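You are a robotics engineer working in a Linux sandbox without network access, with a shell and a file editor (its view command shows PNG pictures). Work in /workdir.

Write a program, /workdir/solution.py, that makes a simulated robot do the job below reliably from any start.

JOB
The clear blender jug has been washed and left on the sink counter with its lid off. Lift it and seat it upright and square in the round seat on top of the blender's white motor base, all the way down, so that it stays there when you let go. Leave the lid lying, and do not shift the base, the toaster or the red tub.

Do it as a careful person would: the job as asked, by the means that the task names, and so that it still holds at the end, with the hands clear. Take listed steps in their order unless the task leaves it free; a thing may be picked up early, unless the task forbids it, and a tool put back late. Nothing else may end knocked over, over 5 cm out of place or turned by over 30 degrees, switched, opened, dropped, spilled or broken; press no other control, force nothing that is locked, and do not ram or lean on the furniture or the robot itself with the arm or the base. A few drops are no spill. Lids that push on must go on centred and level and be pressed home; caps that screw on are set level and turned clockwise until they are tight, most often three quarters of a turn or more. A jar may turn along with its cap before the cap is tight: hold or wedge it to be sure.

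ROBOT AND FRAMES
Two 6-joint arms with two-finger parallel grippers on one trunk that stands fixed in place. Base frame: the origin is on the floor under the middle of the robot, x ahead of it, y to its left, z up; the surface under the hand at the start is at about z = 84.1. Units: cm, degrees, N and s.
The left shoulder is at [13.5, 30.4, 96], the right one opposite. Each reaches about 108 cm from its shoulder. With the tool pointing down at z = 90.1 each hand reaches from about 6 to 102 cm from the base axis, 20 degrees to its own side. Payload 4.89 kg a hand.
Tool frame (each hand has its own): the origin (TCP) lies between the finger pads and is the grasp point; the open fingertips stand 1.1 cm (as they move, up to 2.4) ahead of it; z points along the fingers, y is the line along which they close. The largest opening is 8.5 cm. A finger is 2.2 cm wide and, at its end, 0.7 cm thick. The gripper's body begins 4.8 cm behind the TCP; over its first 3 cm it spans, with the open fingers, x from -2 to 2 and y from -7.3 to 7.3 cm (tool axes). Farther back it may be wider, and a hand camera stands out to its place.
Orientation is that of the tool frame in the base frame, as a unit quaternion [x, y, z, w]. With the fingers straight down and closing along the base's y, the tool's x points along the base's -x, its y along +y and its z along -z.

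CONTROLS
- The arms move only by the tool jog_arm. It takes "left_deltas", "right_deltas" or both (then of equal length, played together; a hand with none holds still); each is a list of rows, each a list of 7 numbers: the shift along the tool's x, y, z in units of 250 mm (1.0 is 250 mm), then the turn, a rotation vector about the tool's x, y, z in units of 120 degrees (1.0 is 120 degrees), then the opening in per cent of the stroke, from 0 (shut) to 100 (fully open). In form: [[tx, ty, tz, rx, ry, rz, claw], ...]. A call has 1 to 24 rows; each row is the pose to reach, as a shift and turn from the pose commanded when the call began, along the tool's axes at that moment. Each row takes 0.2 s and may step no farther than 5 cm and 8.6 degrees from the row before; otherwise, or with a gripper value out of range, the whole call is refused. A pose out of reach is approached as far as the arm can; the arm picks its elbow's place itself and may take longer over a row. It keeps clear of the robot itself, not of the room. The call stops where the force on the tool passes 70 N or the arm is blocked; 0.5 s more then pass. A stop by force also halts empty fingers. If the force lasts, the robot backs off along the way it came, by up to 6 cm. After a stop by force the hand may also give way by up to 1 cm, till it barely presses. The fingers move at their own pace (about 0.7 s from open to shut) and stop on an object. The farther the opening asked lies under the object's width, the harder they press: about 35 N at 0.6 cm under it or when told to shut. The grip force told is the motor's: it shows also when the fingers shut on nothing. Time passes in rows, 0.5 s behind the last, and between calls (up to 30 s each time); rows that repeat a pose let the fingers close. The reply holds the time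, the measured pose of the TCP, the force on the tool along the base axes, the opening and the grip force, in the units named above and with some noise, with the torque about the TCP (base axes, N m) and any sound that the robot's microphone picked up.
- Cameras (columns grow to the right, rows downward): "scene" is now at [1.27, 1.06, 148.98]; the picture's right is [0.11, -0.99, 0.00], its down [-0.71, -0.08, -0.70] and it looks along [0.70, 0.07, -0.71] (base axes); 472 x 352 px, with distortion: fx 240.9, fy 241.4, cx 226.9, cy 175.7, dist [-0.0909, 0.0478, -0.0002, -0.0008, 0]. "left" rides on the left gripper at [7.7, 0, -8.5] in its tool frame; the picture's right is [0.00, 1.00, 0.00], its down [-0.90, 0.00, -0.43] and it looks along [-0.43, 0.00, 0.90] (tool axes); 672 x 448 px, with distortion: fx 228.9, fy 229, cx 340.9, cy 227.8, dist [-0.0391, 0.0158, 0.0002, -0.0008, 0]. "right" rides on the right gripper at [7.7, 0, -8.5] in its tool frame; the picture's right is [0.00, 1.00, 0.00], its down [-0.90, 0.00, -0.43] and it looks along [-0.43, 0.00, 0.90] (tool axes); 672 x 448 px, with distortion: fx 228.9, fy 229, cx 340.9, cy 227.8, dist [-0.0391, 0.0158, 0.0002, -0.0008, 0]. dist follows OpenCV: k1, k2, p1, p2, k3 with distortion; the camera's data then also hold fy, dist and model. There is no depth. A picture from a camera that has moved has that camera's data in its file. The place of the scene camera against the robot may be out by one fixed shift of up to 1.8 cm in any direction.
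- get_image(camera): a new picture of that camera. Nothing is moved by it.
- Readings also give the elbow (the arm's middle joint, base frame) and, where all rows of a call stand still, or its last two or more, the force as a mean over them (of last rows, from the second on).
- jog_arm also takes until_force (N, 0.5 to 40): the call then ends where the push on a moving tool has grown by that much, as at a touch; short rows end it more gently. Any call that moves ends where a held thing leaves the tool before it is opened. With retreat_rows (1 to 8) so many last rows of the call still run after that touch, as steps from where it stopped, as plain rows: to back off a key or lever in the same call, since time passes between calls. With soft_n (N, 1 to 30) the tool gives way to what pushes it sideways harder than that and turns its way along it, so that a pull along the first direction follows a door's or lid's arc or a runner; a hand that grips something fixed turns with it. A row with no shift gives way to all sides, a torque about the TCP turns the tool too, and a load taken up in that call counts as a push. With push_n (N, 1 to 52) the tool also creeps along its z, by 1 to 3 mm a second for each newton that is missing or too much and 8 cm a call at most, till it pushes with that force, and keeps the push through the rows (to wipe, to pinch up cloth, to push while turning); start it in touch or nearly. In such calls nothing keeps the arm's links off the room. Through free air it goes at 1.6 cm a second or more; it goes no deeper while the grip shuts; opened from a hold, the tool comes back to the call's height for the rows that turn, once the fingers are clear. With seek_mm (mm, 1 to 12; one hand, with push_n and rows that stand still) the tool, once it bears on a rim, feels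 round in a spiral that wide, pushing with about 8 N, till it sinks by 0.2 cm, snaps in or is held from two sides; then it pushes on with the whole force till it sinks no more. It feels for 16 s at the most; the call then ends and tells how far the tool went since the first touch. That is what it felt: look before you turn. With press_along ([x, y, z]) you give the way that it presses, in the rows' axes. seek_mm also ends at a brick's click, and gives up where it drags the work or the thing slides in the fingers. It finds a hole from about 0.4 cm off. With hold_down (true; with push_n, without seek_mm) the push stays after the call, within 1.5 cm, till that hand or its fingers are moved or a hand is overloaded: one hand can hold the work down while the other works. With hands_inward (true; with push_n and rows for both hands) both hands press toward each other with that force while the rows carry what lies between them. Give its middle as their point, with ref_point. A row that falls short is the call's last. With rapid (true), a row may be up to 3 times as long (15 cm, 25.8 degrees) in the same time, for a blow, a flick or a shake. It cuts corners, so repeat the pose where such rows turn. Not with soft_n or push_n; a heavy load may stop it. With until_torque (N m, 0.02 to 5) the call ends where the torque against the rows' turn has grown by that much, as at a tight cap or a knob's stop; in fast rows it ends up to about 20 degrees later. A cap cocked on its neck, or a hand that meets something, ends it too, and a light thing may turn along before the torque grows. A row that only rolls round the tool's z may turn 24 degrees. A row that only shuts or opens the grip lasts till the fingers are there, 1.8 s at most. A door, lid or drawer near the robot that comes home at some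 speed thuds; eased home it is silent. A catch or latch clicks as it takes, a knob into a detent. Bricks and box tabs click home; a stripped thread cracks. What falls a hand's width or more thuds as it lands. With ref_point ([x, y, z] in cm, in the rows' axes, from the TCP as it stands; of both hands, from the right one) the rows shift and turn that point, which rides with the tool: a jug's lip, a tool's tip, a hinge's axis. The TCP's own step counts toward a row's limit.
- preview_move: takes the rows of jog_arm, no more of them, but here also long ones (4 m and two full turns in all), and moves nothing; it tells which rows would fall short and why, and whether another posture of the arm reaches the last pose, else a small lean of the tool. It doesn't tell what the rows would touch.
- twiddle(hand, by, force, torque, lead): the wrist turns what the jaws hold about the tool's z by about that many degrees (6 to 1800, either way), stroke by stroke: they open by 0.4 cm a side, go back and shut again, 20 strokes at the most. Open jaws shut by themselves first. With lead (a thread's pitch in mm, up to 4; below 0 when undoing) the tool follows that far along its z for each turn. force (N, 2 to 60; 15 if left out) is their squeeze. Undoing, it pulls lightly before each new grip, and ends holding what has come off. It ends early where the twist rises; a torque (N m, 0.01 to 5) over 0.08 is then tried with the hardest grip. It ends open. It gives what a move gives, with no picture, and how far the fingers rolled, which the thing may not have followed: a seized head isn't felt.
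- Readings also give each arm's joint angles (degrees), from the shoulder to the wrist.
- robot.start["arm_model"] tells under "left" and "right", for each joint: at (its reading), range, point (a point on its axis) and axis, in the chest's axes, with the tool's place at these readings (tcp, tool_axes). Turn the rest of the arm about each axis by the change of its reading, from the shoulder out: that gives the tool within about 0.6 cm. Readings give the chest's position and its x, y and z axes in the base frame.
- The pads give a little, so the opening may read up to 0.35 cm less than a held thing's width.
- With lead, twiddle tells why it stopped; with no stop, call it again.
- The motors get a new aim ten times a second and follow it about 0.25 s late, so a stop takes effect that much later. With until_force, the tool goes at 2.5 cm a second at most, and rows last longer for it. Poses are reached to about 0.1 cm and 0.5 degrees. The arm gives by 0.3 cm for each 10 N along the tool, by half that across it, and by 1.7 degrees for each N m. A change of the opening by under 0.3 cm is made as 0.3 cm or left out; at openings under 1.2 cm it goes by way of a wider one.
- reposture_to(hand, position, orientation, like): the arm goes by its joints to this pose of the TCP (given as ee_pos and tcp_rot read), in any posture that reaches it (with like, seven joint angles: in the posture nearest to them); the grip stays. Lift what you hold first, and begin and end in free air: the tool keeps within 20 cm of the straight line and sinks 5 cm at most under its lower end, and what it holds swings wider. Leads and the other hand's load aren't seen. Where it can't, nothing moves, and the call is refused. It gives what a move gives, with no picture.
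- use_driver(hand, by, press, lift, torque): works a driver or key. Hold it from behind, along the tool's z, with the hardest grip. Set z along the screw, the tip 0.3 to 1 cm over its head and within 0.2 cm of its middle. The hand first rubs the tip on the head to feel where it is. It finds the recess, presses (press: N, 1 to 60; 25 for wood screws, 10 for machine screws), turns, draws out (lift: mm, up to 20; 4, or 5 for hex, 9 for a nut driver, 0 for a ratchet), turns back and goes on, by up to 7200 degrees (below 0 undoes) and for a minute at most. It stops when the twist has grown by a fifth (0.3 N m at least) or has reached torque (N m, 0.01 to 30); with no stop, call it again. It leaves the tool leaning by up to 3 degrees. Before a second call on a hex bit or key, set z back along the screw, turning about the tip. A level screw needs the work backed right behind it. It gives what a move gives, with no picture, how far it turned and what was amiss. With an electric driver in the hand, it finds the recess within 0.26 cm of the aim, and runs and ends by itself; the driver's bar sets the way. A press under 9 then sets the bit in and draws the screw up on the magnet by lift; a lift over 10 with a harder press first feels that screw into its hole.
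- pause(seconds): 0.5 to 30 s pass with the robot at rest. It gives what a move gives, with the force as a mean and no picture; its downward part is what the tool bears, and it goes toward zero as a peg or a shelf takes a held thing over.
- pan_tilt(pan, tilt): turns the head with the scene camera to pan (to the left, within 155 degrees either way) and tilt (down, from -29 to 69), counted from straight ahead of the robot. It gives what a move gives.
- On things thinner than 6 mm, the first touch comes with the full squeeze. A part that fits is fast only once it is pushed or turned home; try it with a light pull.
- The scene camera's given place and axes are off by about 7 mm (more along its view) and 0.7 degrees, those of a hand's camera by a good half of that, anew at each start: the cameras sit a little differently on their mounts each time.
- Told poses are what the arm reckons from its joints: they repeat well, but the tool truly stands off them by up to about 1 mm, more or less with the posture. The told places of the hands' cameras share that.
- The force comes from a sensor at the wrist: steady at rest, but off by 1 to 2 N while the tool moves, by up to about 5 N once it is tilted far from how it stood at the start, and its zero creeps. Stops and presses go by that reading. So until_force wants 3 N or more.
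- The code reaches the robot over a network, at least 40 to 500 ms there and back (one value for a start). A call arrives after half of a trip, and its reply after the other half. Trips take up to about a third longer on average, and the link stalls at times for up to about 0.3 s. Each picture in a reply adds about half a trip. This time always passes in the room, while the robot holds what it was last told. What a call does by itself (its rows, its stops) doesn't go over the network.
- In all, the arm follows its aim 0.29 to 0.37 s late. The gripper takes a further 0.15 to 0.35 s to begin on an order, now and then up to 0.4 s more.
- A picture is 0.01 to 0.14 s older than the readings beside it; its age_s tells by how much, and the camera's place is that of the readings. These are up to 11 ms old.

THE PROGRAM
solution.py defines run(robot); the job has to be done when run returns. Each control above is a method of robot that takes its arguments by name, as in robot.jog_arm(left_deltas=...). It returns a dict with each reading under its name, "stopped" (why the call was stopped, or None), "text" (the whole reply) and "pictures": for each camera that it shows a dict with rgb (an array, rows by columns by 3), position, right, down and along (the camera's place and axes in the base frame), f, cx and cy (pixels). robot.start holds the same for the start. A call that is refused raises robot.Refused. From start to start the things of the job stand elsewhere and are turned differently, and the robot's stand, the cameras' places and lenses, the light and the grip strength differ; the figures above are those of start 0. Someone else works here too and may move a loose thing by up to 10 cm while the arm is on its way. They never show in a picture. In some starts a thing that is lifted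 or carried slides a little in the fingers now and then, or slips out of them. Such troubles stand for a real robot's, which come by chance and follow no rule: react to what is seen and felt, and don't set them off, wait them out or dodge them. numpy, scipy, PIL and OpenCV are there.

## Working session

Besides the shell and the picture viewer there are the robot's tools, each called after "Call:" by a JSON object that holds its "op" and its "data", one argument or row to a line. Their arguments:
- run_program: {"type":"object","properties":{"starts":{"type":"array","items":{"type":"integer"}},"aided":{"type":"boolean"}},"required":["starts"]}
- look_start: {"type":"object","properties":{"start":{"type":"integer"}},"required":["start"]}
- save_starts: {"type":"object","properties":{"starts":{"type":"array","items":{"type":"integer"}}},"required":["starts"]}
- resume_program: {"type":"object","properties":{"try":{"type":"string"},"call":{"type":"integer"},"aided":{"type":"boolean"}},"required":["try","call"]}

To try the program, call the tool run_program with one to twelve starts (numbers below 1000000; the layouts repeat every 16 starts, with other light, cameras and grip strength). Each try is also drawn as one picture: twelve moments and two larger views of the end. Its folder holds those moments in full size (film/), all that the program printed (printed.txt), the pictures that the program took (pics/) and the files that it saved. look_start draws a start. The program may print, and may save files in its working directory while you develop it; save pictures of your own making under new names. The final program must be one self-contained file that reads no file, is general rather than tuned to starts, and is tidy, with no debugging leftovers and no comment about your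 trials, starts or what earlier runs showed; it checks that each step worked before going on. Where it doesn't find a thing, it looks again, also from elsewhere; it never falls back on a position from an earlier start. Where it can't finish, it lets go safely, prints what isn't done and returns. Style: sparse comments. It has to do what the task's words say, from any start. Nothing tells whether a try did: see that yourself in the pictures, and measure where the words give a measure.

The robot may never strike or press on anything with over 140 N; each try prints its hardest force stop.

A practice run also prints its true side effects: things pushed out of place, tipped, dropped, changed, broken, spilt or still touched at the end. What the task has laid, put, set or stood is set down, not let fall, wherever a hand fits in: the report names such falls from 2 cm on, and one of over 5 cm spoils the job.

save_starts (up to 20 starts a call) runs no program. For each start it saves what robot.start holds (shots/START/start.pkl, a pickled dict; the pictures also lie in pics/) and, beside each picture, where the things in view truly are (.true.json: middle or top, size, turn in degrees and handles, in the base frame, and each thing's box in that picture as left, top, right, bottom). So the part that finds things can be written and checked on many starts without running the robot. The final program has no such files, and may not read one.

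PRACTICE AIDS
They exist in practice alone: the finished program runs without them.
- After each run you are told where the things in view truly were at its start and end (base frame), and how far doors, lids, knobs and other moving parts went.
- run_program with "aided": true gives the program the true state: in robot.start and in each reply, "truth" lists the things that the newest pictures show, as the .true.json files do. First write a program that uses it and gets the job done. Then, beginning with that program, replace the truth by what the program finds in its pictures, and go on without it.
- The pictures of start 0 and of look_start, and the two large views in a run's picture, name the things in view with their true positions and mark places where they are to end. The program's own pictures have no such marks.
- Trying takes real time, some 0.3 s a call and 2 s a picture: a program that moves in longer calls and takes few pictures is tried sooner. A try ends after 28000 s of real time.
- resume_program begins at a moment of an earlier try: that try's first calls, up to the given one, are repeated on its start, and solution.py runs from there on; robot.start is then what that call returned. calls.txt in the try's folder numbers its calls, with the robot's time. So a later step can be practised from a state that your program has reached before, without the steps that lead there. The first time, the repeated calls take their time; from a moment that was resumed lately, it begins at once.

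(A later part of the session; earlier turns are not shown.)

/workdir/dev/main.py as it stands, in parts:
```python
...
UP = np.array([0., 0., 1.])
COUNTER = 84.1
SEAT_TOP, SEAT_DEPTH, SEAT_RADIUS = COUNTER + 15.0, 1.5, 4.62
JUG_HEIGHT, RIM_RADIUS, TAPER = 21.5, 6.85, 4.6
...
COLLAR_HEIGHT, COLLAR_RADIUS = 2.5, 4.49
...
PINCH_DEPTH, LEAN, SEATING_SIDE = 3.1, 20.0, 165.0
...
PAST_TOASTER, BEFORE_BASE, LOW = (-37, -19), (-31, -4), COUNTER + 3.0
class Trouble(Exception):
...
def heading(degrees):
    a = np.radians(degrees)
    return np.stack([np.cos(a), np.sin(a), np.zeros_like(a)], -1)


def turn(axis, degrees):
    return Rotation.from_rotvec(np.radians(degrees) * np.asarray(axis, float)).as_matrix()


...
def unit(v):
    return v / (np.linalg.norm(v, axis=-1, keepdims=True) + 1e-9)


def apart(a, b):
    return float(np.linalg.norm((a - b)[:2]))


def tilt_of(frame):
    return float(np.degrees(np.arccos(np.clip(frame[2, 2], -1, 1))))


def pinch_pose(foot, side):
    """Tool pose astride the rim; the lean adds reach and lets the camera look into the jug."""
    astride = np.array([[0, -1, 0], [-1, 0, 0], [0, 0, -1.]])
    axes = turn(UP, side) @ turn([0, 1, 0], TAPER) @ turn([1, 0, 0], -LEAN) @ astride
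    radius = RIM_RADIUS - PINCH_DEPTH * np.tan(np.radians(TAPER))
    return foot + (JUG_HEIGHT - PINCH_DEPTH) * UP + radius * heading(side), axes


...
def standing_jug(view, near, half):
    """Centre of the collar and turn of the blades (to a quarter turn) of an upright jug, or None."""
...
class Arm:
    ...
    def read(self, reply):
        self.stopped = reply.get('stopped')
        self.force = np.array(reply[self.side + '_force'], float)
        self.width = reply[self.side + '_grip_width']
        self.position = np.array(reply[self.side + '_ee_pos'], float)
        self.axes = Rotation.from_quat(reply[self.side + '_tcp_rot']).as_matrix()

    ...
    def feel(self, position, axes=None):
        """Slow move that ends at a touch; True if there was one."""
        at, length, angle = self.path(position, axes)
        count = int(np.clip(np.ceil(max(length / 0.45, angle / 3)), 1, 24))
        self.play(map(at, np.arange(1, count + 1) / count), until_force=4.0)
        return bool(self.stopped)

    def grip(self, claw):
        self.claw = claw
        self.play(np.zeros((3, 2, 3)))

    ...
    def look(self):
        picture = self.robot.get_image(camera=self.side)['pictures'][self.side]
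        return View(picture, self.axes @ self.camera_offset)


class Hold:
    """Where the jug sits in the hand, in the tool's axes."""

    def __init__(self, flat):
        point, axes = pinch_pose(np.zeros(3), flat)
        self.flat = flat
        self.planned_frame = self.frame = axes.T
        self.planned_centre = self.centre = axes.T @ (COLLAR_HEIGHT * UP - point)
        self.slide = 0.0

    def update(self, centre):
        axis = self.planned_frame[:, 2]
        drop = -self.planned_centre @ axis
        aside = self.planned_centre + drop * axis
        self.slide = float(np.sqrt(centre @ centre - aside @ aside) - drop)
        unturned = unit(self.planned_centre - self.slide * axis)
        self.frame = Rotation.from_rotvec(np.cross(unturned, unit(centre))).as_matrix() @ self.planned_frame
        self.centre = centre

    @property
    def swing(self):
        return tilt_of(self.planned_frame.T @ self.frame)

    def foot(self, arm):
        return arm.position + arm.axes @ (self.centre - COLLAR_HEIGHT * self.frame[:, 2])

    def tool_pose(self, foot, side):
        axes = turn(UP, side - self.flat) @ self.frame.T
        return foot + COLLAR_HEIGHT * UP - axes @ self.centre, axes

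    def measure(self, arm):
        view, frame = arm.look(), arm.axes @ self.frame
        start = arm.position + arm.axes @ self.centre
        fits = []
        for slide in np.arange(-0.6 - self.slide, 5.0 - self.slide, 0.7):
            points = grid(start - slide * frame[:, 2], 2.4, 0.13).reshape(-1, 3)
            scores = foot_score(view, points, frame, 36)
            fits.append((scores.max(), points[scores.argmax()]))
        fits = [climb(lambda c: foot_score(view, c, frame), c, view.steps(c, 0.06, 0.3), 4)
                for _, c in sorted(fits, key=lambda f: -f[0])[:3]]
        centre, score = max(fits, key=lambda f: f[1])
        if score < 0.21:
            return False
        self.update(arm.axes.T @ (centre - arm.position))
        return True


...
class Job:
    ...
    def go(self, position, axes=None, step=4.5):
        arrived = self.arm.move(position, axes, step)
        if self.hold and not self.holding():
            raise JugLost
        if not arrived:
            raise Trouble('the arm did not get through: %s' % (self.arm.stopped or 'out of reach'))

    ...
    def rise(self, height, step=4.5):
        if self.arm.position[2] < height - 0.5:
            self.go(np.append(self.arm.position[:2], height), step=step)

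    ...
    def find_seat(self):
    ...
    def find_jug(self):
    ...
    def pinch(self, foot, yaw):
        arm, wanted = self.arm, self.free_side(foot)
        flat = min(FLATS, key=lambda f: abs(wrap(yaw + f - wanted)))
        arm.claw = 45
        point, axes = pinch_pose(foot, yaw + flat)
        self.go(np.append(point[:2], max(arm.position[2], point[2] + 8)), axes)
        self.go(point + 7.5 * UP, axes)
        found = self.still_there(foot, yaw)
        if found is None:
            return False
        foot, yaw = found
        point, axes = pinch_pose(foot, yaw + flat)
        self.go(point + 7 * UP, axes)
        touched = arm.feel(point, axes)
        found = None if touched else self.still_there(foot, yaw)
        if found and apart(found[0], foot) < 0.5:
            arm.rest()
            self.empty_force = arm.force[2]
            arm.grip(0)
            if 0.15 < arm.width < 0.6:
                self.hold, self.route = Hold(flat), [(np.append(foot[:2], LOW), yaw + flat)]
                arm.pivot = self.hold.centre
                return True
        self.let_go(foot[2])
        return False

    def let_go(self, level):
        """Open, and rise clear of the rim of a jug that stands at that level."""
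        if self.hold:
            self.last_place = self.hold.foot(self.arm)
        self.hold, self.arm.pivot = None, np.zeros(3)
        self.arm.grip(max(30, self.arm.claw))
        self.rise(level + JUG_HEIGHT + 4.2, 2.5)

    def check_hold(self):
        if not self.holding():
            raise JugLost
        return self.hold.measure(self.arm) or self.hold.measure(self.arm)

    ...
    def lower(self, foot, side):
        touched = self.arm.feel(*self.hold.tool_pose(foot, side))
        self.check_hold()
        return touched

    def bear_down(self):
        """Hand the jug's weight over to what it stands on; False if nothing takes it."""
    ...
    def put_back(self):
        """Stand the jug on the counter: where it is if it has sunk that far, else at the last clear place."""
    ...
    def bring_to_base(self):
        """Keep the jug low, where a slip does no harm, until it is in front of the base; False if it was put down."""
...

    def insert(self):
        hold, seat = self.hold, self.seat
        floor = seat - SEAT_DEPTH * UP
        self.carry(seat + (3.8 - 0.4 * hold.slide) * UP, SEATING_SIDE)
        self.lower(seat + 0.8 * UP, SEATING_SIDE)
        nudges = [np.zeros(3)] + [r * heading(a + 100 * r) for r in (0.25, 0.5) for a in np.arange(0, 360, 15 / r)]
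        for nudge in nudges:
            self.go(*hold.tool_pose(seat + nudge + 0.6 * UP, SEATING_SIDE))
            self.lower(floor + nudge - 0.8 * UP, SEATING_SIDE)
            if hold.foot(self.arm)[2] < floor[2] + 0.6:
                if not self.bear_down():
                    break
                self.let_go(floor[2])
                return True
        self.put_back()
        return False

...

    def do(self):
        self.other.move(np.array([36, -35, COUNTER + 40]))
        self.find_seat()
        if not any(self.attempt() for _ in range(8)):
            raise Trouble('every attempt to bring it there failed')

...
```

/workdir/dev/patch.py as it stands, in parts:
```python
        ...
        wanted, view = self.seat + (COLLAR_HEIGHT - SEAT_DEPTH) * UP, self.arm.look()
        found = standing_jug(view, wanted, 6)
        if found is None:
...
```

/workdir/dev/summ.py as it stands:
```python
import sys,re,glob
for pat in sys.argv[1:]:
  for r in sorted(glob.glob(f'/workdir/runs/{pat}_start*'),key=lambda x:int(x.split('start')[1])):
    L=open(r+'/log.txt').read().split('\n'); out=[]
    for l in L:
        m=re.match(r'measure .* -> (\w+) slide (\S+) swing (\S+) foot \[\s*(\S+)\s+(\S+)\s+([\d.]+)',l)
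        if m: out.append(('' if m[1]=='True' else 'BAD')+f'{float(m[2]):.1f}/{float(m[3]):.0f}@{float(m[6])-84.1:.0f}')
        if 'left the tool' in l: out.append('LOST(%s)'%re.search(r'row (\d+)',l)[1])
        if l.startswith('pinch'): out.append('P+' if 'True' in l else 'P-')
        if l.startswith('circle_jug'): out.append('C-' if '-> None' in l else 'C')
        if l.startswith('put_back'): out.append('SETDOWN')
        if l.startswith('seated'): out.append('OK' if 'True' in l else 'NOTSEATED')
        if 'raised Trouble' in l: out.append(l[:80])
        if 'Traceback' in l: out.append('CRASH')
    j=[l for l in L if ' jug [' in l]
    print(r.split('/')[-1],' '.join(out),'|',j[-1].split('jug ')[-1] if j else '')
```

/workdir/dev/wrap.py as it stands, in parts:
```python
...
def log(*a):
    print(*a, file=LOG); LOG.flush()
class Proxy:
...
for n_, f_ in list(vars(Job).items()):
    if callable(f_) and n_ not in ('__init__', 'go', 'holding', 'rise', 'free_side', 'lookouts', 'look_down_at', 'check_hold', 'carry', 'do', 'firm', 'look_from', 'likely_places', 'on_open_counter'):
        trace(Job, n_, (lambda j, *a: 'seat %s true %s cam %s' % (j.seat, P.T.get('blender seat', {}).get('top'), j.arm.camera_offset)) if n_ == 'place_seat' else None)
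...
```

Call:
{"op": "run_program", "data": {
  "starts": [28,30,31,32,33,34,35,36],
  "aided": true
}}

```text
start 28: the program ran to its end; ended at 98 s after 67 calls; force stops 0; side effects: none; picture: runs/015_start28/film.png
truly, at the start (base frame, cm): blender jug middle [31.4, 13.6, 94.9], turned 37.0 degrees; blender seat top [70.9, 46.5, 97.6], turned -25.0 degrees; blender plug middle [45.4, 52.3, 86.7], turned -9.0 degrees; toaster lever middle [55.0, 25.7, 96.0], slid to -0.0 (shut 0.0, open 6.8); blender cord middle [45.0, 44.7, 84.7]; red tub lid middle [67.4, 7.0, 100.8], turned 0.0 degrees; toaster cancel button middle [48.5, 25.6, 87.5], slid to -0.0 (shut 0.0, open 0.2); toaster middle [57.6, 27.1, 92.6], turned -62.0 degrees; toaster browning dial middle [51.0, 20.2, 87.5], turned to 100.0 degrees (shut 0.0, open 250.0); red tub middle [67.4, 7.0, 92.4], turned 0.0 degrees; blender dial middle [67.1, 38.4, 89.6], turned to 0.0 degrees (shut 0.0, open 120.0)
truly, at the end (base frame, cm): blender jug middle [72.0, 44.6, 108.4], turned -69.0 degrees; blender seat top [70.9, 46.5, 97.6], turned -25.0 degrees; tissue pack middle [41.5, -36.0, 87.9], turned -8.0 degrees; toaster lever middle [55.0, 25.7, 96.0], slid to -0.0 (shut 0.0, open 6.8); blender plug middle [45.4, 52.3, 86.7], turned -9.0 degrees; blender cord middle [45.0, 44.7, 84.7]; toaster middle [57.6, 27.1, 92.6], turned -62.0 degrees; toaster cancel button middle [48.5, 25.6, 87.5], slid to -0.0 (shut 0.0, open 0.2)
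truly, parts that move: toaster lever slides from 0 (shut) to 68 (open) mm: -0 at the start, -0 to -0 on the way, -0 at the end; toaster cancel button slides from 0 (shut) to 2 (open) mm: -0 at the start, -0 to -0 on the way, -0 at the end; toaster browning dial turns from 0 (shut) to 250 (open) degrees: 100 at the start, 100 to 100 on the way, 100 at the end; blender dial turns from 0 (shut) to 120 (open) degrees: 0 at the start, 0 to 0 on the way, 0 at the end
The jug is seated on the base.

start 30: the program ran to its end; ended at 99 s after 64 calls; force stops 0; side effects: none; picture: runs/015_start30/film.png
truly, at the start (base frame, cm): blender jug middle [52.2, 24.6, 94.9], turned 40.0 degrees; blender seat top [90.9, 56.5, 97.6], turned -25.0 degrees; toaster lever middle [75.0, 35.7, 96.0], slid to -0.0 (shut 0.0, open 6.8); toaster cancel button middle [68.5, 35.6, 87.5], slid to -0.0 (shut 0.0, open 0.2)
truly, at the end (base frame, cm): blender jug middle [91.9, 54.6, 108.4], turned -69.0 degrees; blender seat top [90.9, 56.5, 97.6], turned -25.0 degrees; toaster lever middle [75.0, 35.7, 96.0], slid to -0.0 (shut 0.0, open 6.8); blender plug middle [65.4, 62.3, 86.7], turned -9.0 degrees; blender cord middle [65.0, 54.7, 84.7]; toaster middle [77.6, 37.1, 92.6], turned -62.0 degrees; toaster cancel button middle [68.5, 35.6, 87.5], slid to -0.0 (shut 0.0, open 0.2)
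truly, parts that move: toaster lever slides from 0 (shut) to 68 (open) mm: -0 at the start, -0 to -0 on the way, -0 at the end; toaster cancel button slides from 0 (shut) to 2 (open) mm: -0 at the start, -0 to -0 on the way, -0 at the end; toaster browning dial turns from 0 (shut) to 250 (open) degrees: 100 at the start, 100 to 100 on the way, 100 at the end; blender dial turns from 0 (shut) to 120 (open) degrees: 0 at the start, 0 to 0 on the way, 0 at the end
The jug is seated on the base.

start 31: the program ran to its end; ended at 116 s after 74 calls; force stops 0; side effects: none; picture: runs/015_start31/film.png
truly, at the start (base frame, cm): blender jug middle [33.3, 11.7, 94.9], turned 124.0 degrees; blender seat top [70.9, 46.5, 97.6], turned -25.0 degrees; red tub lid middle [67.4, 7.0, 100.8], turned 0.0 degrees; toaster lever middle [55.0, 25.7, 96.0], slid to -0.0 (shut 0.0, open 6.8); blender plug middle [45.4, 52.3, 86.7], turned -9.0 degrees; blender cord middle [45.0, 44.7, 84.7]; toaster browning dial middle [51.0, 20.2, 87.5], turned to 100.0 degrees (shut 0.0, open 250.0)
truly, at the end (base frame, cm): blender jug middle [71.9, 48.7, 109.3], turned 78.0 degrees; blender seat top [70.9, 46.5, 97.6], turned -25.0 degrees; tissue pack middle [41.5, -36.0, 87.9], turned -8.0 degrees; toaster lever middle [55.0, 25.7, 96.0], slid to -0.0 (shut 0.0, open 6.8); blender plug middle [45.4, 52.3, 86.7], turned -9.0 degrees; blender cord middle [45.0, 44.7, 84.7]; toaster middle [57.6, 27.1, 92.6], turned -62.0 degrees; toaster cancel button middle [48.5, 25.6, 87.5], slid to -0.0 (shut 0.0, open 0.2)
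truly, parts that move: toaster lever slides from 0 (shut) to 68 (open) mm: -0 at the start, -0 to -0 on the way, -0 at the end; toaster browning dial turns from 0 (shut) to 250 (open) degrees: 100 at the start, 100 to 100 on the way, 100 at the end; toaster cancel button slides from 0 (shut) to 2 (open) mm: -0 at the start, -0 to -0 on the way, -0 at the end; blender dial turns from 0 (shut) to 120 (open) degrees: 0 at the start, 0 to 0 on the way, 0 at the end
The jug is seated on the base.

start 32: the program ran to its end; ended at 346 s after 231 calls; force stops 0; side effects: blender jug was dropped, not set down; picture: runs/015_start32/film.png
truly, at the start (base frame, cm): blender jug middle [36.4, 8.2, 94.9], turned -95.0 degrees; blender seat top [70.9, 46.5, 97.6], turned -25.0 degrees; toaster lever middle [55.0, 25.7, 96.0], slid to -0.0 (shut 0.0, open 6.8); red tub lid middle [67.4, 7.0, 100.8], turned 0.0 degrees; blender plug middle [45.4, 52.3, 86.7], turned -9.0 degrees; blender cord middle [45.0, 44.7, 84.7]; toaster middle [57.6, 27.1, 92.6], turned -62.0 degrees; toaster cancel button middle [48.5, 25.6, 87.5], slid to -0.0 (shut 0.0, open 0.2); toaster browning dial middle [51.0, 20.2, 87.5], turned to 100.0 degrees (shut 0.0, open 250.0); red tub middle [67.4, 7.0, 92.4], turned 0.0 degrees; blender dial middle [67.1, 38.4, 89.6], turned to 0.0 degrees (shut 0.0, open 120.0); blender middle [70.9, 46.4, 91.6], turned -25.0 degrees
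truly, at the end (base frame, cm): blender jug middle [69.2, 45.3, 108.4], turned -141.0 degrees; blender seat top [70.9, 46.5, 97.6], turned -25.0 degrees; tissue pack middle [41.5, -36.0, 87.9], turned -8.0 degrees; toaster lever middle [55.0, 25.7, 96.0], slid to -0.0 (shut 0.0, open 6.8); blender plug middle [45.4, 52.2, 86.7], turned -9.0 degrees; blender cord middle [45.0, 44.7, 84.7]; toaster middle [57.6, 27.1, 92.6], turned -62.0 degrees; toaster cancel button middle [48.5, 25.6, 87.5], slid to -0.0 (shut 0.0, open 0.2)
truly, parts that move: toaster lever slides from 0 (shut) to 68 (open) mm: -0 at the start, -0 to -0 on the way, -0 at the end; toaster cancel button slides from 0 (shut) to 2 (open) mm: -0 at the start, -0 to -0 on the way, -0 at the end; toaster browning dial turns from 0 (shut) to 250 (open) degrees: 100 at the start, 100 to 100 on the way, 100 at the end; blender dial turns from 0 (shut) to 120 (open) degrees: 0 at the start, 0 to 0 on the way, 0 at the end
The jug is seated on the base.

start 33: the program ran to its end; ended at 114 s after 76 calls; force stops 0; side effects: none; picture: runs/015_start33/film.png
truly, at the start (base frame, cm): blender jug middle [47.0, 28.7, 94.9], turned -109.0 degrees; blender seat top [90.9, 61.5, 97.6], turned -25.0 degrees; toaster lever middle [75.0, 40.7, 96.0], slid to -0.0 (shut 0.0, open 6.8); toaster cancel button middle [68.5, 40.6, 87.5], slid to -0.0 (shut 0.0, open 0.2); blender cord middle [65.0, 59.7, 84.7]; toaster browning dial middle [71.0, 35.2, 87.5], turned to 100.0 degrees (shut 0.0, open 250.0); tissue pack middle [61.5, -21.0, 87.9], turned -8.0 degrees; blender plug middle [65.4, 67.3, 86.7], turned -9.0 degrees; toaster middle [77.6, 42.1, 92.6], turned -62.0 degrees
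truly, at the end (base frame, cm): blender jug middle [89.2, 60.4, 108.4], turned -141.0 degrees; blender seat top [90.9, 61.5, 97.6], turned -25.0 degrees; toaster lever middle [75.0, 40.7, 96.0], slid to -0.0 (shut 0.0, open 6.8); blender plug middle [65.4, 67.3, 86.7], turned -9.0 degrees; blender cord middle [65.0, 59.7, 84.7]; toaster middle [77.6, 42.1, 92.6], turned -62.0 degrees; toaster cancel button middle [68.5, 40.6, 87.5], slid to -0.0 (shut 0.0, open 0.2)
truly, parts that move: toaster lever slides from 0 (shut) to 68 (open) mm: -0 at the start, -0 to -0 on the way, -0 at the end; toaster cancel button slides from 0 (shut) to 2 (open) mm: -0 at the start, -0 to -0 on the way, -0 at the end; toaster browning dial turns from 0 (shut) to 250 (open) degrees: 100 at the start, 100 to 100 on the way, 100 at the end; blender dial turns from 0 (shut) to 120 (open) degrees: 0 at the start, 0 to 0 on the way, 0 at the end
The jug is seated on the base.

start 34: the program ran to its end; ended at 121 s after 64 calls; force stops 0; side effects: none; picture: runs/015_start34/film.png
truly, at the start (base frame, cm): blender jug middle [52.9, 31.8, 94.9], turned 88.0 degrees; blender seat top [90.9, 56.5, 97.6], turned -25.0 degrees
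truly, at the end (base frame, cm): blender jug middle [91.8, 58.5, 108.4], turned 75.0 degrees; blender seat top [90.9, 56.5, 97.6], turned -25.0 degrees; toaster lever middle [75.0, 35.7, 96.0], slid to -0.0 (shut 0.0, open 6.8); blender plug middle [65.4, 62.3, 86.7], turned -9.0 degrees; blender cord middle [65.0, 54.7, 84.7]; toaster middle [77.6, 37.1, 92.6], turned -62.0 degrees; toaster cancel button middle [68.5, 35.6, 87.5], slid to -0.0 (shut 0.0, open 0.2)
truly, parts that move: toaster lever slides from 0 (shut) to 68 (open) mm: -0 at the start, -0 to -0 on the way, -0 at the end; blender dial turns from 0 (shut) to 120 (open) degrees: 0 at the start, 0 to 0 on the way, 0 at the end; toaster browning dial turns from 0 (shut) to 250 (open) degrees: 100 at the start, 100 to 100 on the way, 100 at the end; toaster cancel button slides from 0 (shut) to 2 (open) mm: -0 at the start, -0 to -0 on the way, -0 at the end
The jug is seated on the base.

start 35: the program ran to its end; ended at 135 s after 76 calls; force stops 0; side effects: none; picture: runs/015_start35/film.png
truly, at the start (base frame, cm): blender jug middle [52.3, 20.5, 94.9], turned 48.0 degrees; blender seat top [90.9, 56.5, 97.6], turned -25.0 degrees; blender plug middle [65.4, 62.3, 86.7], turned -9.0 degrees; blender cord middle [65.0, 54.7, 84.7]; toaster lever middle [75.0, 35.7, 96.0], slid to -0.0 (shut 0.0, open 6.8); toaster cancel button middle [68.5, 35.6, 87.5], slid to -0.0 (shut 0.0, open 0.2); toaster middle [77.6, 37.1, 92.6], turned -62.0 degrees
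truly, at the end (base frame, cm): blender jug middle [92.0, 58.6, 109.2], turned 71.0 degrees; blender seat top [90.9, 56.5, 97.6], turned -25.0 degrees; toaster lever middle [75.0, 35.7, 96.0], slid to -0.0 (shut 0.0, open 6.8); blender plug middle [65.4, 62.3, 86.7], turned -9.0 degrees; blender cord middle [65.0, 54.7, 84.7]; toaster middle [77.6, 37.1, 92.6], turned -62.0 degrees; toaster cancel button middle [68.5, 35.6, 87.5], slid to -0.0 (shut 0.0, open 0.2)
truly, parts that move: toaster lever slides from 0 (shut) to 68 (open) mm: -0 at the start, -0 to -0 on the way, -0 at the end; toaster cancel button slides from 0 (shut) to 2 (open) mm: -0 at the start, -0 to -0 on the way, -0 at the end; blender dial turns from 0 (shut) to 120 (open) degrees: 0 at the start, 0 to 0 on the way, 0 at the end; toaster browning dial turns from 0 (shut) to 250 (open) degrees: 100 at the start, 100 to 100 on the way, 100 at the end
The jug is seated on the base.

start 36: the program ran to its end; ended at 106 s after 64 calls; force stops 0; side effects: none; picture: runs/015_start36/film.png
truly, at the start (base frame, cm): blender jug middle [33.8, 11.2, 94.9], turned 108.0 degrees; blender seat top [70.9, 46.5, 97.6], turned -25.0 degrees; toaster lever middle [55.0, 25.7, 96.0], slid to -0.0 (shut 0.0, open 6.8); blender plug middle [45.4, 52.3, 86.7], turned -9.0 degrees; blender cord middle [45.0, 44.7, 84.7]; toaster cancel button middle [48.5, 25.6, 87.5], slid to -0.0 (shut 0.0, open 0.2); toaster middle [57.6, 27.1, 92.6], turned -62.0 degrees; red tub lid middle [67.4, 7.0, 100.8], turned 0.0 degrees; toaster browning dial middle [51.0, 20.2, 87.5], turned to 100.0 degrees (shut 0.0, open 250.0); blender dial middle [67.1, 38.4, 89.6], turned to 0.0 degrees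 (shut 0.0, open 120.0); red tub middle [67.4, 7.0, 92.4], turned 0.0 degrees; blender middle [70.9, 46.4, 91.6], turned -25.0 degrees
truly, at the end (base frame, cm): blender jug middle [71.1, 48.8, 108.4], turned 77.0 degrees; blender seat top [70.9, 46.5, 97.6], turned -25.0 degrees; tissue pack middle [41.5, -36.0, 87.9], turned -8.0 degrees; toaster lever middle [55.0, 25.7, 96.0], slid to -0.0 (shut 0.0, open 6.8); blender plug middle [45.4, 52.3, 86.7], turned -9.0 degrees; blender cord middle [45.0, 44.7, 84.7]; toaster middle [57.6, 27.1, 92.6], turned -62.0 degrees; toaster cancel button middle [48.5, 25.6, 87.5], slid to -0.0 (shut 0.0, open 0.2)
truly, parts that move: toaster lever slides from 0 (shut) to 68 (open) mm: -0 at the start, -0 to -0 on the way, -0 at the end; toaster cancel button slides from 0 (shut) to 2 (open) mm: -0 at the start, -0 to -0 on the way, -0 at the end; toaster browning dial turns from 0 (shut) to 250 (open) degrees: 100 at the start, 100 to 100 on the way, 100 at the end; blender dial turns from 0 (shut) to 120 (open) degrees: 0 at the start, 0 to 0 on the way, 0 at the end
The jug is seated on the base.
```

```bash
cd /workdir && python dev/summ.py 015 | cut -c1-700; for r in 28 30 31 32 33 34 35 36; do echo == $r; grep -B16 '^seated' runs/015_start$r/log.txt | grep -E '^standing|^seated' | sed 's/standing_jug //; s/cpu.*//'; done; awk '/INJECT/{f=1} f' runs/015_start32/log.txt | cut -c1-150 | head -24
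```

```text
015_start28 C P+ 0.1/0@3 0.0/0@3 -0.1/1@3 -0.1/1@3 -0.2/1@3 -0.2/0@3 -0.1/0@20 0.0/0@19 4.2/1@15 4.0/1@15 4.1/2@15 4.1/1@13 OK | [71.23 46.61 97.65] yaw -69.0 tilt 0
015_start30 C P+ -0.2/0@3 -0.1/1@3 -0.1/1@3 -0.2/1@3 -0.2/1@3 -0.2/0@3 -0.2/0@20 -0.1/0@19 3.6/1@15 3.7/1@15 3.8/1@13 OK | [91.13 56.61 97.65] yaw -69.0 tilt 0
015_start31 C P- C P+ -0.2/0@3 -0.0/0@3 -0.0/0@3 -0.0/0@3 -0.0/0@3 0.0/0@3 0.1/0@3 0.0/0@3 0.1/0@20 0.3/0@19 OK | [71.45 46.6  98.55] yaw 78.0 tilt 7
015_start32 C P- C P+ -0.2/0@3 2.9/4@-0 2.2/2@0 SETDOWN C P+ -0.1/1@3 0.3/0@3 0.3/0@3 0.3/0@20 0.3/0@20 1.0/1@18 5.3/2@14 5.3/2@14 5.0/6@15 5.1/9@15 5.1/11@15 5.3/12@15 4.3/14@16 4.2/16@16 3.8/18@16 3.8/21@16 3.5/23@16 3.8/25@16 3.4/26@16 3.7/27@16 3.7/28@16 3.9/29@16 3.9/31@16 4.0/32@15 4.0/32@15 3.9/32@16 4.0/32@15 BAD4.0/32@18 BAD4.0/32@18 BAD4.0/32@20 BAD4.0/32@20 LOST(6) SETDOWN C P- C P+ -0.7/1@4 -0.5/1@3 -0.5/1@3 -0.3/0@3 -0.5/0@3 LOST(7) C P+ -0.2/1@3 -0.0/1@3 -0.1/1@3 0.1/1@3 -0.1/1@3 0.4/2@20 1.0/2@18 1.0/2@16 1.0/2@14 OK | [70.87 46.65 97.65] yaw -141.0 tilt 0
015_start33 C P- C P+ -0.0/1@3 0.2/1@3 0.1/1@3 0.1/1@3 0.0/1@3 0.0/1@3 0.1/0@20 0.4/0@19 1.7/0@14 1.6/0@15 1.6/0@13 OK | [90.87 61.75 97.65] yaw -141.0 tilt 0
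015_start34 C P+ 0.1/0@3 0.1/1@3 0.1/0@3 0.1/1@3 -0.0/0@3 0.1/0@20 0.1/0@19 4.3/0@15 4.2/0@15 4.3/0@13 OK | [91.24 56.42 97.65] yaw 75.0 tilt 0
015_start35 C P- C- C P+ 0.1/1@3 0.2/1@3 0.1/1@3 0.2/1@3 0.2/1@3 0.1/1@3 0.2/1@3 -0.1/1@3 0.0/1@20 0.1/1@19 NOTSEATED | [91.3  56.57 98.45] yaw 71.0 tilt 9
015_start36 C P+ -0.2/1@3 -0.0/1@3 -0.1/1@3 -0.0/1@3 0.0/0@3 0.0/0@3 -0.0/1@3 -0.0/0@20 0.1/0@19 0.1/0@16 0.1/0@14 OK | [70.62 46.71 97.65] yaw 77.0 tilt 0
== 28
[., [ 70.8   46.39 100.1 ], 6] -> [[71.24 46.33 99.85], 21.86]  
[., [ 70.8   46.39 100.1 ], 6] -> None  
[., [ 70.8   46.39 100.1 ], 6] -> [[ 70.85  46.49 100.41], 21.75]  
[., [ 70.8   46.39 100.1 ], 6] -> [[ 71.1   46.64 100.07], 21.62]  
seated [.] -> [True, None, True, True]  
== 30
[., [ 90.82  56.38 100.1 ], 6] -> [[91.17 56.32 99.99], 21.66]  
[., [ 90.82  56.38 100.1 ], 6] -> None  
[., [ 90.82  56.38 100.1 ], 6] -> None  
[., [ 90.82  56.38 100.1 ], 6] -> [[ 90.89  56.26 100.5 ], 21.19]  
seated [.] -> [True, None, None, True]  
== 31
[., [ 70.83  46.43 100.1 ], 6] -> [[ 70.54  46.1  100.46], 79.54]  
[., [ 70.83  46.43 100.1 ], 6] -> None  
[., [ 70.83  46.43 100.1 ], 6] -> [[ 71.03  46.25 100.13], 78.62]  
[., [ 70.83  46.43 100.1 ], 6] -> [[71.53 46.31 99.8 ], 77.64]  
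seated [.] -> [True, None, True, True]  
== 32
[., [ 70.95  46.4  100.1 ], 6] -> [[ 70.91  46.46 100.14], 39.69]  
[., [ 70.95  46.4  100.1 ], 6] -> None  
[., [ 70.95  46.4  100.1 ], 6] -> None  
[., [ 70.95  46.4  100.1 ], 6] -> [[ 70.81  46.51 100.4 ], 39.06]  
seated [.] -> [True, None, None, True]  
== 33
[., [ 90.92  61.65 100.1 ], 6] -> [[91.   61.73 99.92], 39.97]  
[., [ 90.92  61.65 100.1 ], 6] -> None  
[., [ 90.92  61.65 100.1 ], 6] -> None  
[., [ 90.92  61.65 100.1 ], 6] -> [[ 90.95  61.65 100.1 ], 39.57]  
seated [.] -> [True, None, None, True]  
== 34
[., [ 90.95  56.6  100.1 ], 6] -> [[91.45 56.48 99.77], 75.69]  
[., [ 90.95  56.6  100.1 ], 6] -> None  
[., [ 90.95  56.6  100.1 ], 6] -> None  
[., [ 90.95  56.6  100.1 ], 6] -> [[91.66 56.85 99.88], 75.59]  
seated [.] -> [True, None, None, True]  
== 35
[., [ 90.79  56.39 100.1 ], 6] -> [[ 90.23  55.93 100.97], 75.59]  
[., [ 90.79  56.39 100.1 ], 6] -> None  
[., [ 90.79  56.39 100.1 ], 6] -> [[ 90.48  55.77 100.72], 70.39]  
[., [ 90.79  56.39 100.1 ], 6] -> None  
seated [.] -> [False, None, False, None]  
== 36
[., [ 70.73  46.51 100.1 ], 6] -> [[ 70.54  46.64 100.03], 76.79]  
[., [ 70.73  46.51 100.1 ], 6] -> None  
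[., [ 70.73  46.51 100.1 ], 6] -> None  
[., [ 70.73  46.51 100.1 ], 6] -> [[ 70.72  46.64 100.23], 76.48]  
seated [.] -> [True, None, None, True]  
INJECT 0 3.8 0
  #74 jog_arm t=123.8 [ 64.49  48.13 122.25] F [ 0.4  0.8 -6. ] w 0.36 q [ -13    5    0   78   98  104 -119]  
  #75 jog_arm t=125.7 [ 64.55  48.1  122.3 ] F [1.9 0.9 1.5] w 0.99 q [ -13    6    0   78   97  104 -119]  
  #76 jog_arm t=127.8 [ 64.57  48.1  122.3 ] F [1.3 0.5 0.5] w 0.4 q [ -13    6    0   78   97  104 -119]  
  #77 picture 29 left jug [70.95 46.48 98.95] yaw -140.0 tilt 3
measure [., .] -> True slide 5.28 swing 1.8 foot [70.73 46.63 98.55] cpu 0.1
hold ok True
  #78 jog_arm t=129.6 [ 64.57  48.21 122.43] F [1.5 1.7 2.5] w 0.4 q [ -13    6    0   77   96  105 -119] stopped in row 3 (left hand): the force on t
  #79 picture 30 left jug [70.65 46.58 98.95] yaw -140.0 tilt 4
measure [., .] -> True slide 5.33 swing 2.2 foot [70.27 46.78 98.51] cpu 0.2
lower [., [70.91 46.44 99.9 ], 165.00] -> True  cpu 0.2
  #80 jog_arm t=131.5 [ 64.47  48.14 123.12] F [ 0.9  0.8 -7. ] w 0.49 q [ -14    5    0   78   98  103 -120]  
  #81 jog_arm t=133.1 [ 64.51  48.12 122.73] F [ 1.5  1.2 -4.6] w 0.49 q [ -14    4    0   79   99  103 -120] stopped in row 4 (left hand): the force 
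  #82 picture 31 left jug [70.35 46.58 99.15] yaw -140.0 tilt 6
measure [., .] -> True slide 4.95 swing 6.3 foot [69.52 46.87 99.02] cpu 0.2
lower [., [70.91 46.44 96.8 ], 165.00] -> True  cpu 0.2
  #83 jog_arm t=134.9 [ 64.72  48.23 123.07] F [ 1.1  1.4 -6.1] w 0.53 q [ -15    3    0   81  102  101 -120]  
  #84 jog_arm t=136.4 [ 64.78  48.2  122.61] F [ 1.   1.1 -3.9] w 0.53 q [ -15    3    0   82  103  101 -120] stopped in row 4 (left hand): the force 
  #85 picture 32 left jug [70.85 46.58 99.05] yaw -140.0 tilt 5
measure [., .] -> True slide 5.12 swing 8.7 foot [70.09 46.79 98.81] cpu 0.1
lower [., [71.14 46.55 96.8 ], 165.00] -> True  cpu 0.1
  #86 jog_arm t=138.2 [ 64.54  48.43 123.15] F [ 0.9  1.2 -6.6] w 0.56 q [ -16    2    0   83  106   99 -120]  
  #87 jog_arm t=139.7 [ 64.51  48.42 122.57] F [ 1.   0.8 -5.1] w 0.56 q [ -16    1    0   84  107   99 -120] stopped in row 4 (left hand): the force 
  #88 picture 33 left jug [70.75 46.68 99.05] yaw -140.0 tilt 5
```

```bash
cd /workdir && grep -n "left the tool" runs/015_start32/log.txt | cut -c1-330; n=$(grep -n "left the tool" runs/015_start32/log.txt | tail -1 | cut -d: -f1); sed -n "$((n-6)),$((n+14))p" runs/015_start32/log.txt | cut -c1-170; echo; grep -l "left the tool" runs/0*/log.txt; grep -h -A2 "left the tool" runs/01[0-2]*/log.txt | cut -c1-140
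```

```text
244:  #143 jog_arm t=201.7 [ 34.64  32.94 126.53] F [1.7 2.4 0.3] w 0.0 q [ 23 -29   0 105  84 133 -39] stopped in row 6 (left hand): the held thing left the tool; the commanded pose is now the measured one ['heard: thud']
315:  #183 jog_arm t=271.1 [ 27.8  24.7 121.7] F [1.1 0.2 1.7] w 0.0 q [ 25 -21   0  95  61 106 -36] stopped in row 7 (left hand): the held thing left the tool; the commanded pose is now the measured one ['heard: thud']
  #179 jog_arm t=266.6 [ 28.64  26.66 105.03] F [ 1.1  0.6 -5.8] w 0.43 q [ 21 -24   0 121  85 107 -41] stopped in row 7 (left hand): the force on the tool changed by as 
  #180 picture 66 left jug [34.51 29.41 87.05] yaw -101.0 tilt 2
measure [., .] -> True slide -0.34 swing 0.4 foot [34.45 29.53 86.92] cpu 0.1
  #181 jog_arm t=268.6 [ 27.88  24.61 105.13] F [ 1.2  0.4 -5.9] w 0.43 q [ 25 -22   0 120  84 106 -37]  
  #182 picture 67 left jug [33.71 27.41 87.15] yaw -101.0 tilt 2
measure [., .] -> True slide -0.48 swing 0.5 foot [33.74 27.5  87.19] cpu 0.1
  #183 jog_arm t=271.1 [ 27.8  24.7 121.7] F [1.1 0.2 1.7] w 0.0 q [ 25 -21   0  95  61 106 -36] stopped in row 7 (left hand): the held thing left the tool; the commanded
bring_to_base raised JugLost()
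  #184 jog_arm t=273.0 [ 27.82  24.68 121.68] F [1.2 0.4 1.3] w 2.61 q [ 25 -21   0  95  61 106 -36]  
let_go [., 84.10] -> None  cpu 0.0
attempt [.] -> False  cpu 1.0
  #185 jog_arm t=274.5 [ 27.65  25.4  115.5 ] F [0.8 0.4 1.2] w 0.0 q [ 24 -24   0 106  71 107 -43]  
  #186 picture 68 left jug [30.47 26.62 84.15] yaw -100.0 tilt 0
standing_jug [., [33.85 27.59 86.6 ], 16] -> [[30.39 26.51 86.27], 80.73]  cpu 0.0
  #187 jog_arm t=277.8 [ 28.08  20.27 115.5 ] F [ 0.7 -0.4  0.7] w 0.0 q [ 22 -16   0  99  63  94   4]  
  #188 picture 69 left jug [30.47 26.62 84.15] yaw -100.0 tilt 0
standing_jug [., [30.39 26.51 86.6 ], 16] -> [[30.4 26.4 86.6], 80.48]  cpu 0.0
  #189 jog_arm t=281.2 [ 33.74  20.63 115.53] F [-0.2 -1.3  0.5] w 0.0 q [  8 -14   0  98  65  81  38]  
  #190 picture 70 left jug [30.47 26.62 84.15] yaw -100.0 tilt 0
standing_jug [., [30.4 26.4 86.6], 16] -> [[30.48 26.4  86.31], 80.56]  cpu 0.1
place_seat [.] -> None seat [70.95 46.4  99.1 ] true [70.9, 46.5, 97.6] cam [ 0.09  0.08 -0.46] cpu 0.0

runs/008_start3/log.txt
runs/010_start23/log.txt
runs/010_start25/log.txt
runs/015_start32/log.txt
  #30 jog_arm t=44.9 [ 44.27  21.16 121.98] F [ 0.  -1.4 -1.8] w 0.0 q [14  4  0 72 56 95 -1] stopped in row 8 (left hand): the held thing l
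lift raised JugLost()
attempt [.] -> False  cpu 1.3
--
  #50 jog_arm t=71.4 [ 42.13  15.5  122.02] F [ 0.4 -0.8 -1.4] w 0.0 q [20  6  0 70 55 93  6] stopped in row 8 (left hand): the held thing l
lift raised JugLost()
attempt [.] -> False  cpu 0.9
--
  #74 jog_arm t=123.9 [ 53.    13.47 110.68] F [-0.4  0.4 -1.4] w 0.0 q [19 19  0 70 69 94  4] stopped in row 3 (left hand): the held thing 
put_back raised JugLost()
lift raised JugLost()
```

```bash
cd /workdir && cp dev/main.py dev/main_v5.py && cat > dev/patch.py <<'EOF'
p='dev/main.py'
s=open(p).read()
def rep(a,b,n=1):
    global s
    assert s.count(a)==n,(a,s.count(a))
    s=s.replace(a,b)
i=s.index('class Hold:'); j=s.index('    def measure(self, arm):')
s=s[:i]+'''class Hold:
    """Where the jug sits in the hand, in the tool's axes."""

    def __init__(self, flat):
        point, axes = pinch_pose(np.zeros(3), flat)
        self.flat, self.planned_frame, self.planned_centre = flat, axes.T, axes.T @ (COLLAR_HEIGHT * UP - point)
        self.centre, self.slide, self.swing, self.hinge = self.planned_centre, 0.0, 0.0, UP

    def update(self, centre):
        axis = self.planned_frame[:, 2]
        drop = -self.planned_centre @ axis
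        aside = self.planned_centre + drop * axis
        self.centre, self.slide = centre, float(np.sqrt(centre @ centre - aside @ aside) - drop)
        turned = np.cross(unit(self.planned_centre - self.slide * axis), unit(centre))
        self.swing, self.hinge = float(np.degrees(np.linalg.norm(turned))), unit(turned)

    def frame(self, most_swing=90):
        return turn(self.hinge, min(self.swing, most_swing)) @ self.planned_frame

    def foot(self, arm):
        return arm.position + arm.axes @ (self.centre - COLLAR_HEIGHT * self.frame()[:, 2])

    def tool_pose(self, foot, side):
        """Pose that stands the jug upright there; a wide swing is not followed, as the jug then hangs free."""
        axes = turn(UP, side - self.flat) @ self.frame(6).T
        return foot + COLLAR_HEIGHT * UP - axes @ self.centre, axes

'''+s[j:]
rep("arm.look(), arm.axes @ self.frame\n","arm.look(), arm.axes @ self.frame()\n")
rep('''def tilt_of(frame):
    return float(np.degrees(np.arccos(np.clip(frame[2, 2], -1, 1))))


''','')
i=s.index('    def insert(self):'); j=s.index('    def do(self):')
s=s[:i]+'''    def regrip(self):
        """While the base bears the jug, loosen the fingers and take them back down its wall."""
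        self.arm.grip(12)
        self.arm.feel(*pinch_pose(self.seat - 0.3 * UP, SEATING_SIDE))
        self.arm.grip(0)
        self.take_hold(self.hold.flat)
        self.check_hold()

    def insert(self):
        seat, floor = self.seat, self.seat - SEAT_DEPTH * UP
        self.carry(seat + (3.8 - 0.4 * self.hold.slide) * UP, SEATING_SIDE)
        if self.foot()[2] > seat[2] + 1:
            self.lower(seat + 0.8 * UP, SEATING_SIDE)
        nudges = [np.zeros(3)] + [r * heading(a + 100 * r) for r in (0.25, 0.5) for a in np.arange(0, 360, 15 / r)]
        for nudge in nudges:
            if self.hold.slide > 2.5 and self.foot()[2] < seat[2] + 0.4:
                self.regrip()
            self.go(*self.hold.tool_pose(seat + nudge + 0.6 * UP, SEATING_SIDE))
            self.lower(floor + nudge - 0.8 * UP, SEATING_SIDE)
            if self.foot()[2] < floor[2] + 0.6:
                if not self.bear_down():
                    break
                self.let_go(floor[2])
                return True
        self.put_back()
        return False

    def collar_shift(self):
        """How far the collar is seen from its place in a seated jug, or None."""
        wanted = self.seat + (COLLAR_HEIGHT - SEAT_DEPTH) * UP
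        for step in (0, -3):
            if step:
                self.go(self.arm.position + [step, 0, 0])
            found = standing_jug(self.arm.look(), wanted, 6)
            if found:
                return found[0] - wanted
        return None

    def seated(self):
        """Look from above that the jug is all the way down, draw back, and look that it has stayed."""
        above = self.collar_shift()
        self.rise(SEAT_TOP + JUG_HEIGHT + 4.4)
        self.go(np.append(self.seat[:2] + [-33, -5], SEAT_TOP + JUG_HEIGHT + 4.4))
        front = self.collar_shift()
        if above is None and front is None:
            return False
        if above is None or np.hypot(*above[:2]) > 0.8 or above[2] > 0.22:
            raise Trouble('it is on the base, but was not seen to be all the way down')
        if front is None or np.linalg.norm(front) > 1.5:
            raise Trouble('it was not seen to stay in the seat')
        return True

    def attempt(self):
        """Bring the jug from the counter toward the seat; True once it stands there."""
        try:
            if not (self.pinch(*self.find_jug()) and self.bring_to_base()):
                return False
            if not self.insert():
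                self.find_seat()
                return False
        except JugLost:
            over_seat = apart(self.foot(), self.seat) < 6
            self.let_go(SEAT_TOP if over_seat else COUNTER)
            if not over_seat:
                return False
        return self.seated()

'''+s[j:]
rep('''                self.hold, self.route = Hold(flat), [(np.append(foot[:2], LOW), yaw + flat)]
                arm.pivot = self.hold.centre
''','''                self.take_hold(flat)
                self.route = [(np.append(foot[:2], LOW), yaw + flat)]
''')
rep('''    def let_go(self, level):''','''    def take_hold(self, flat):
        self.hold = Hold(flat)
        self.arm.pivot = self.hold.centre

    def foot(self):
        return self.hold.foot(self.arm)

    def let_go(self, level):''')
s=s.replace("self.hold.foot(self.arm)","self.foot()").replace("    def foot(self):\n        return self.foot()","    def foot(self):\n        return self.hold.foot(self.arm)")
open(p,'w').write(s)
EOF
python dev/patch.py; sed -i "s/'likely_places', 'on_open_counter')/'likely_places', 'on_open_counter', 'foot', 'take_hold')/" dev/wrap.py
cat > dev/inject.py <<'EOF'

# ================= FAULT INJECTION (DEV ONLY)
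def mode():
    return {37: (0., 3.8, 0), 40: (0.5, 3.8, 0), 124: (0.5, 0.8, 1), -109: (0., 4.6, 0), 88: (0.3, 4.8, 0), 48: (0.3, 2.0, 1), -95: (0, 4.4, 0)}.get(round(P.yaw0))
_carry = Job.carry
def carry(self, foot, side, step=4.0):
    if mode() and P.tag[-1] == 'insert' and not getattr(self, 'tried', False):
        off, h, lost = mode(); self.tried = True
        _carry(self, foot, side, step)
        log('INJECT', off, h, lost)
        self.go(*self.hold.tool_pose(self.seat + off * heading(P.yaw0 * 5.) + (h - self.hold.slide * (h > 4)) * UP, SEATING_SIDE))
        self.arm.grip(12)
        if lost: raise JugLost
        self.arm.grip(0)
        return self.check_hold()
    return _carry(self, foot, side, step)
Job.carry = carry
_note = Proxy.note
def note(s, rep):
    _note(s, rep)
    if 'yaw0' not in vars(s) and 'blender jug' in s.T: s.yaw0 = s.T['blender jug']['yaw']; s.k = 0
Proxy.note = note
EOF
cat dev/main.py dev/wrap.py dev/inject.py > solution.py; python -m pyflakes dev/main.py 2>&1 | head; awk 'length>120{print FILENAME": "FNR": "length}' dev/main.py; grep -n "tilt_of" dev/main.py dev/wrap.py
```

```text
python3.13: No module named pyflakes
```

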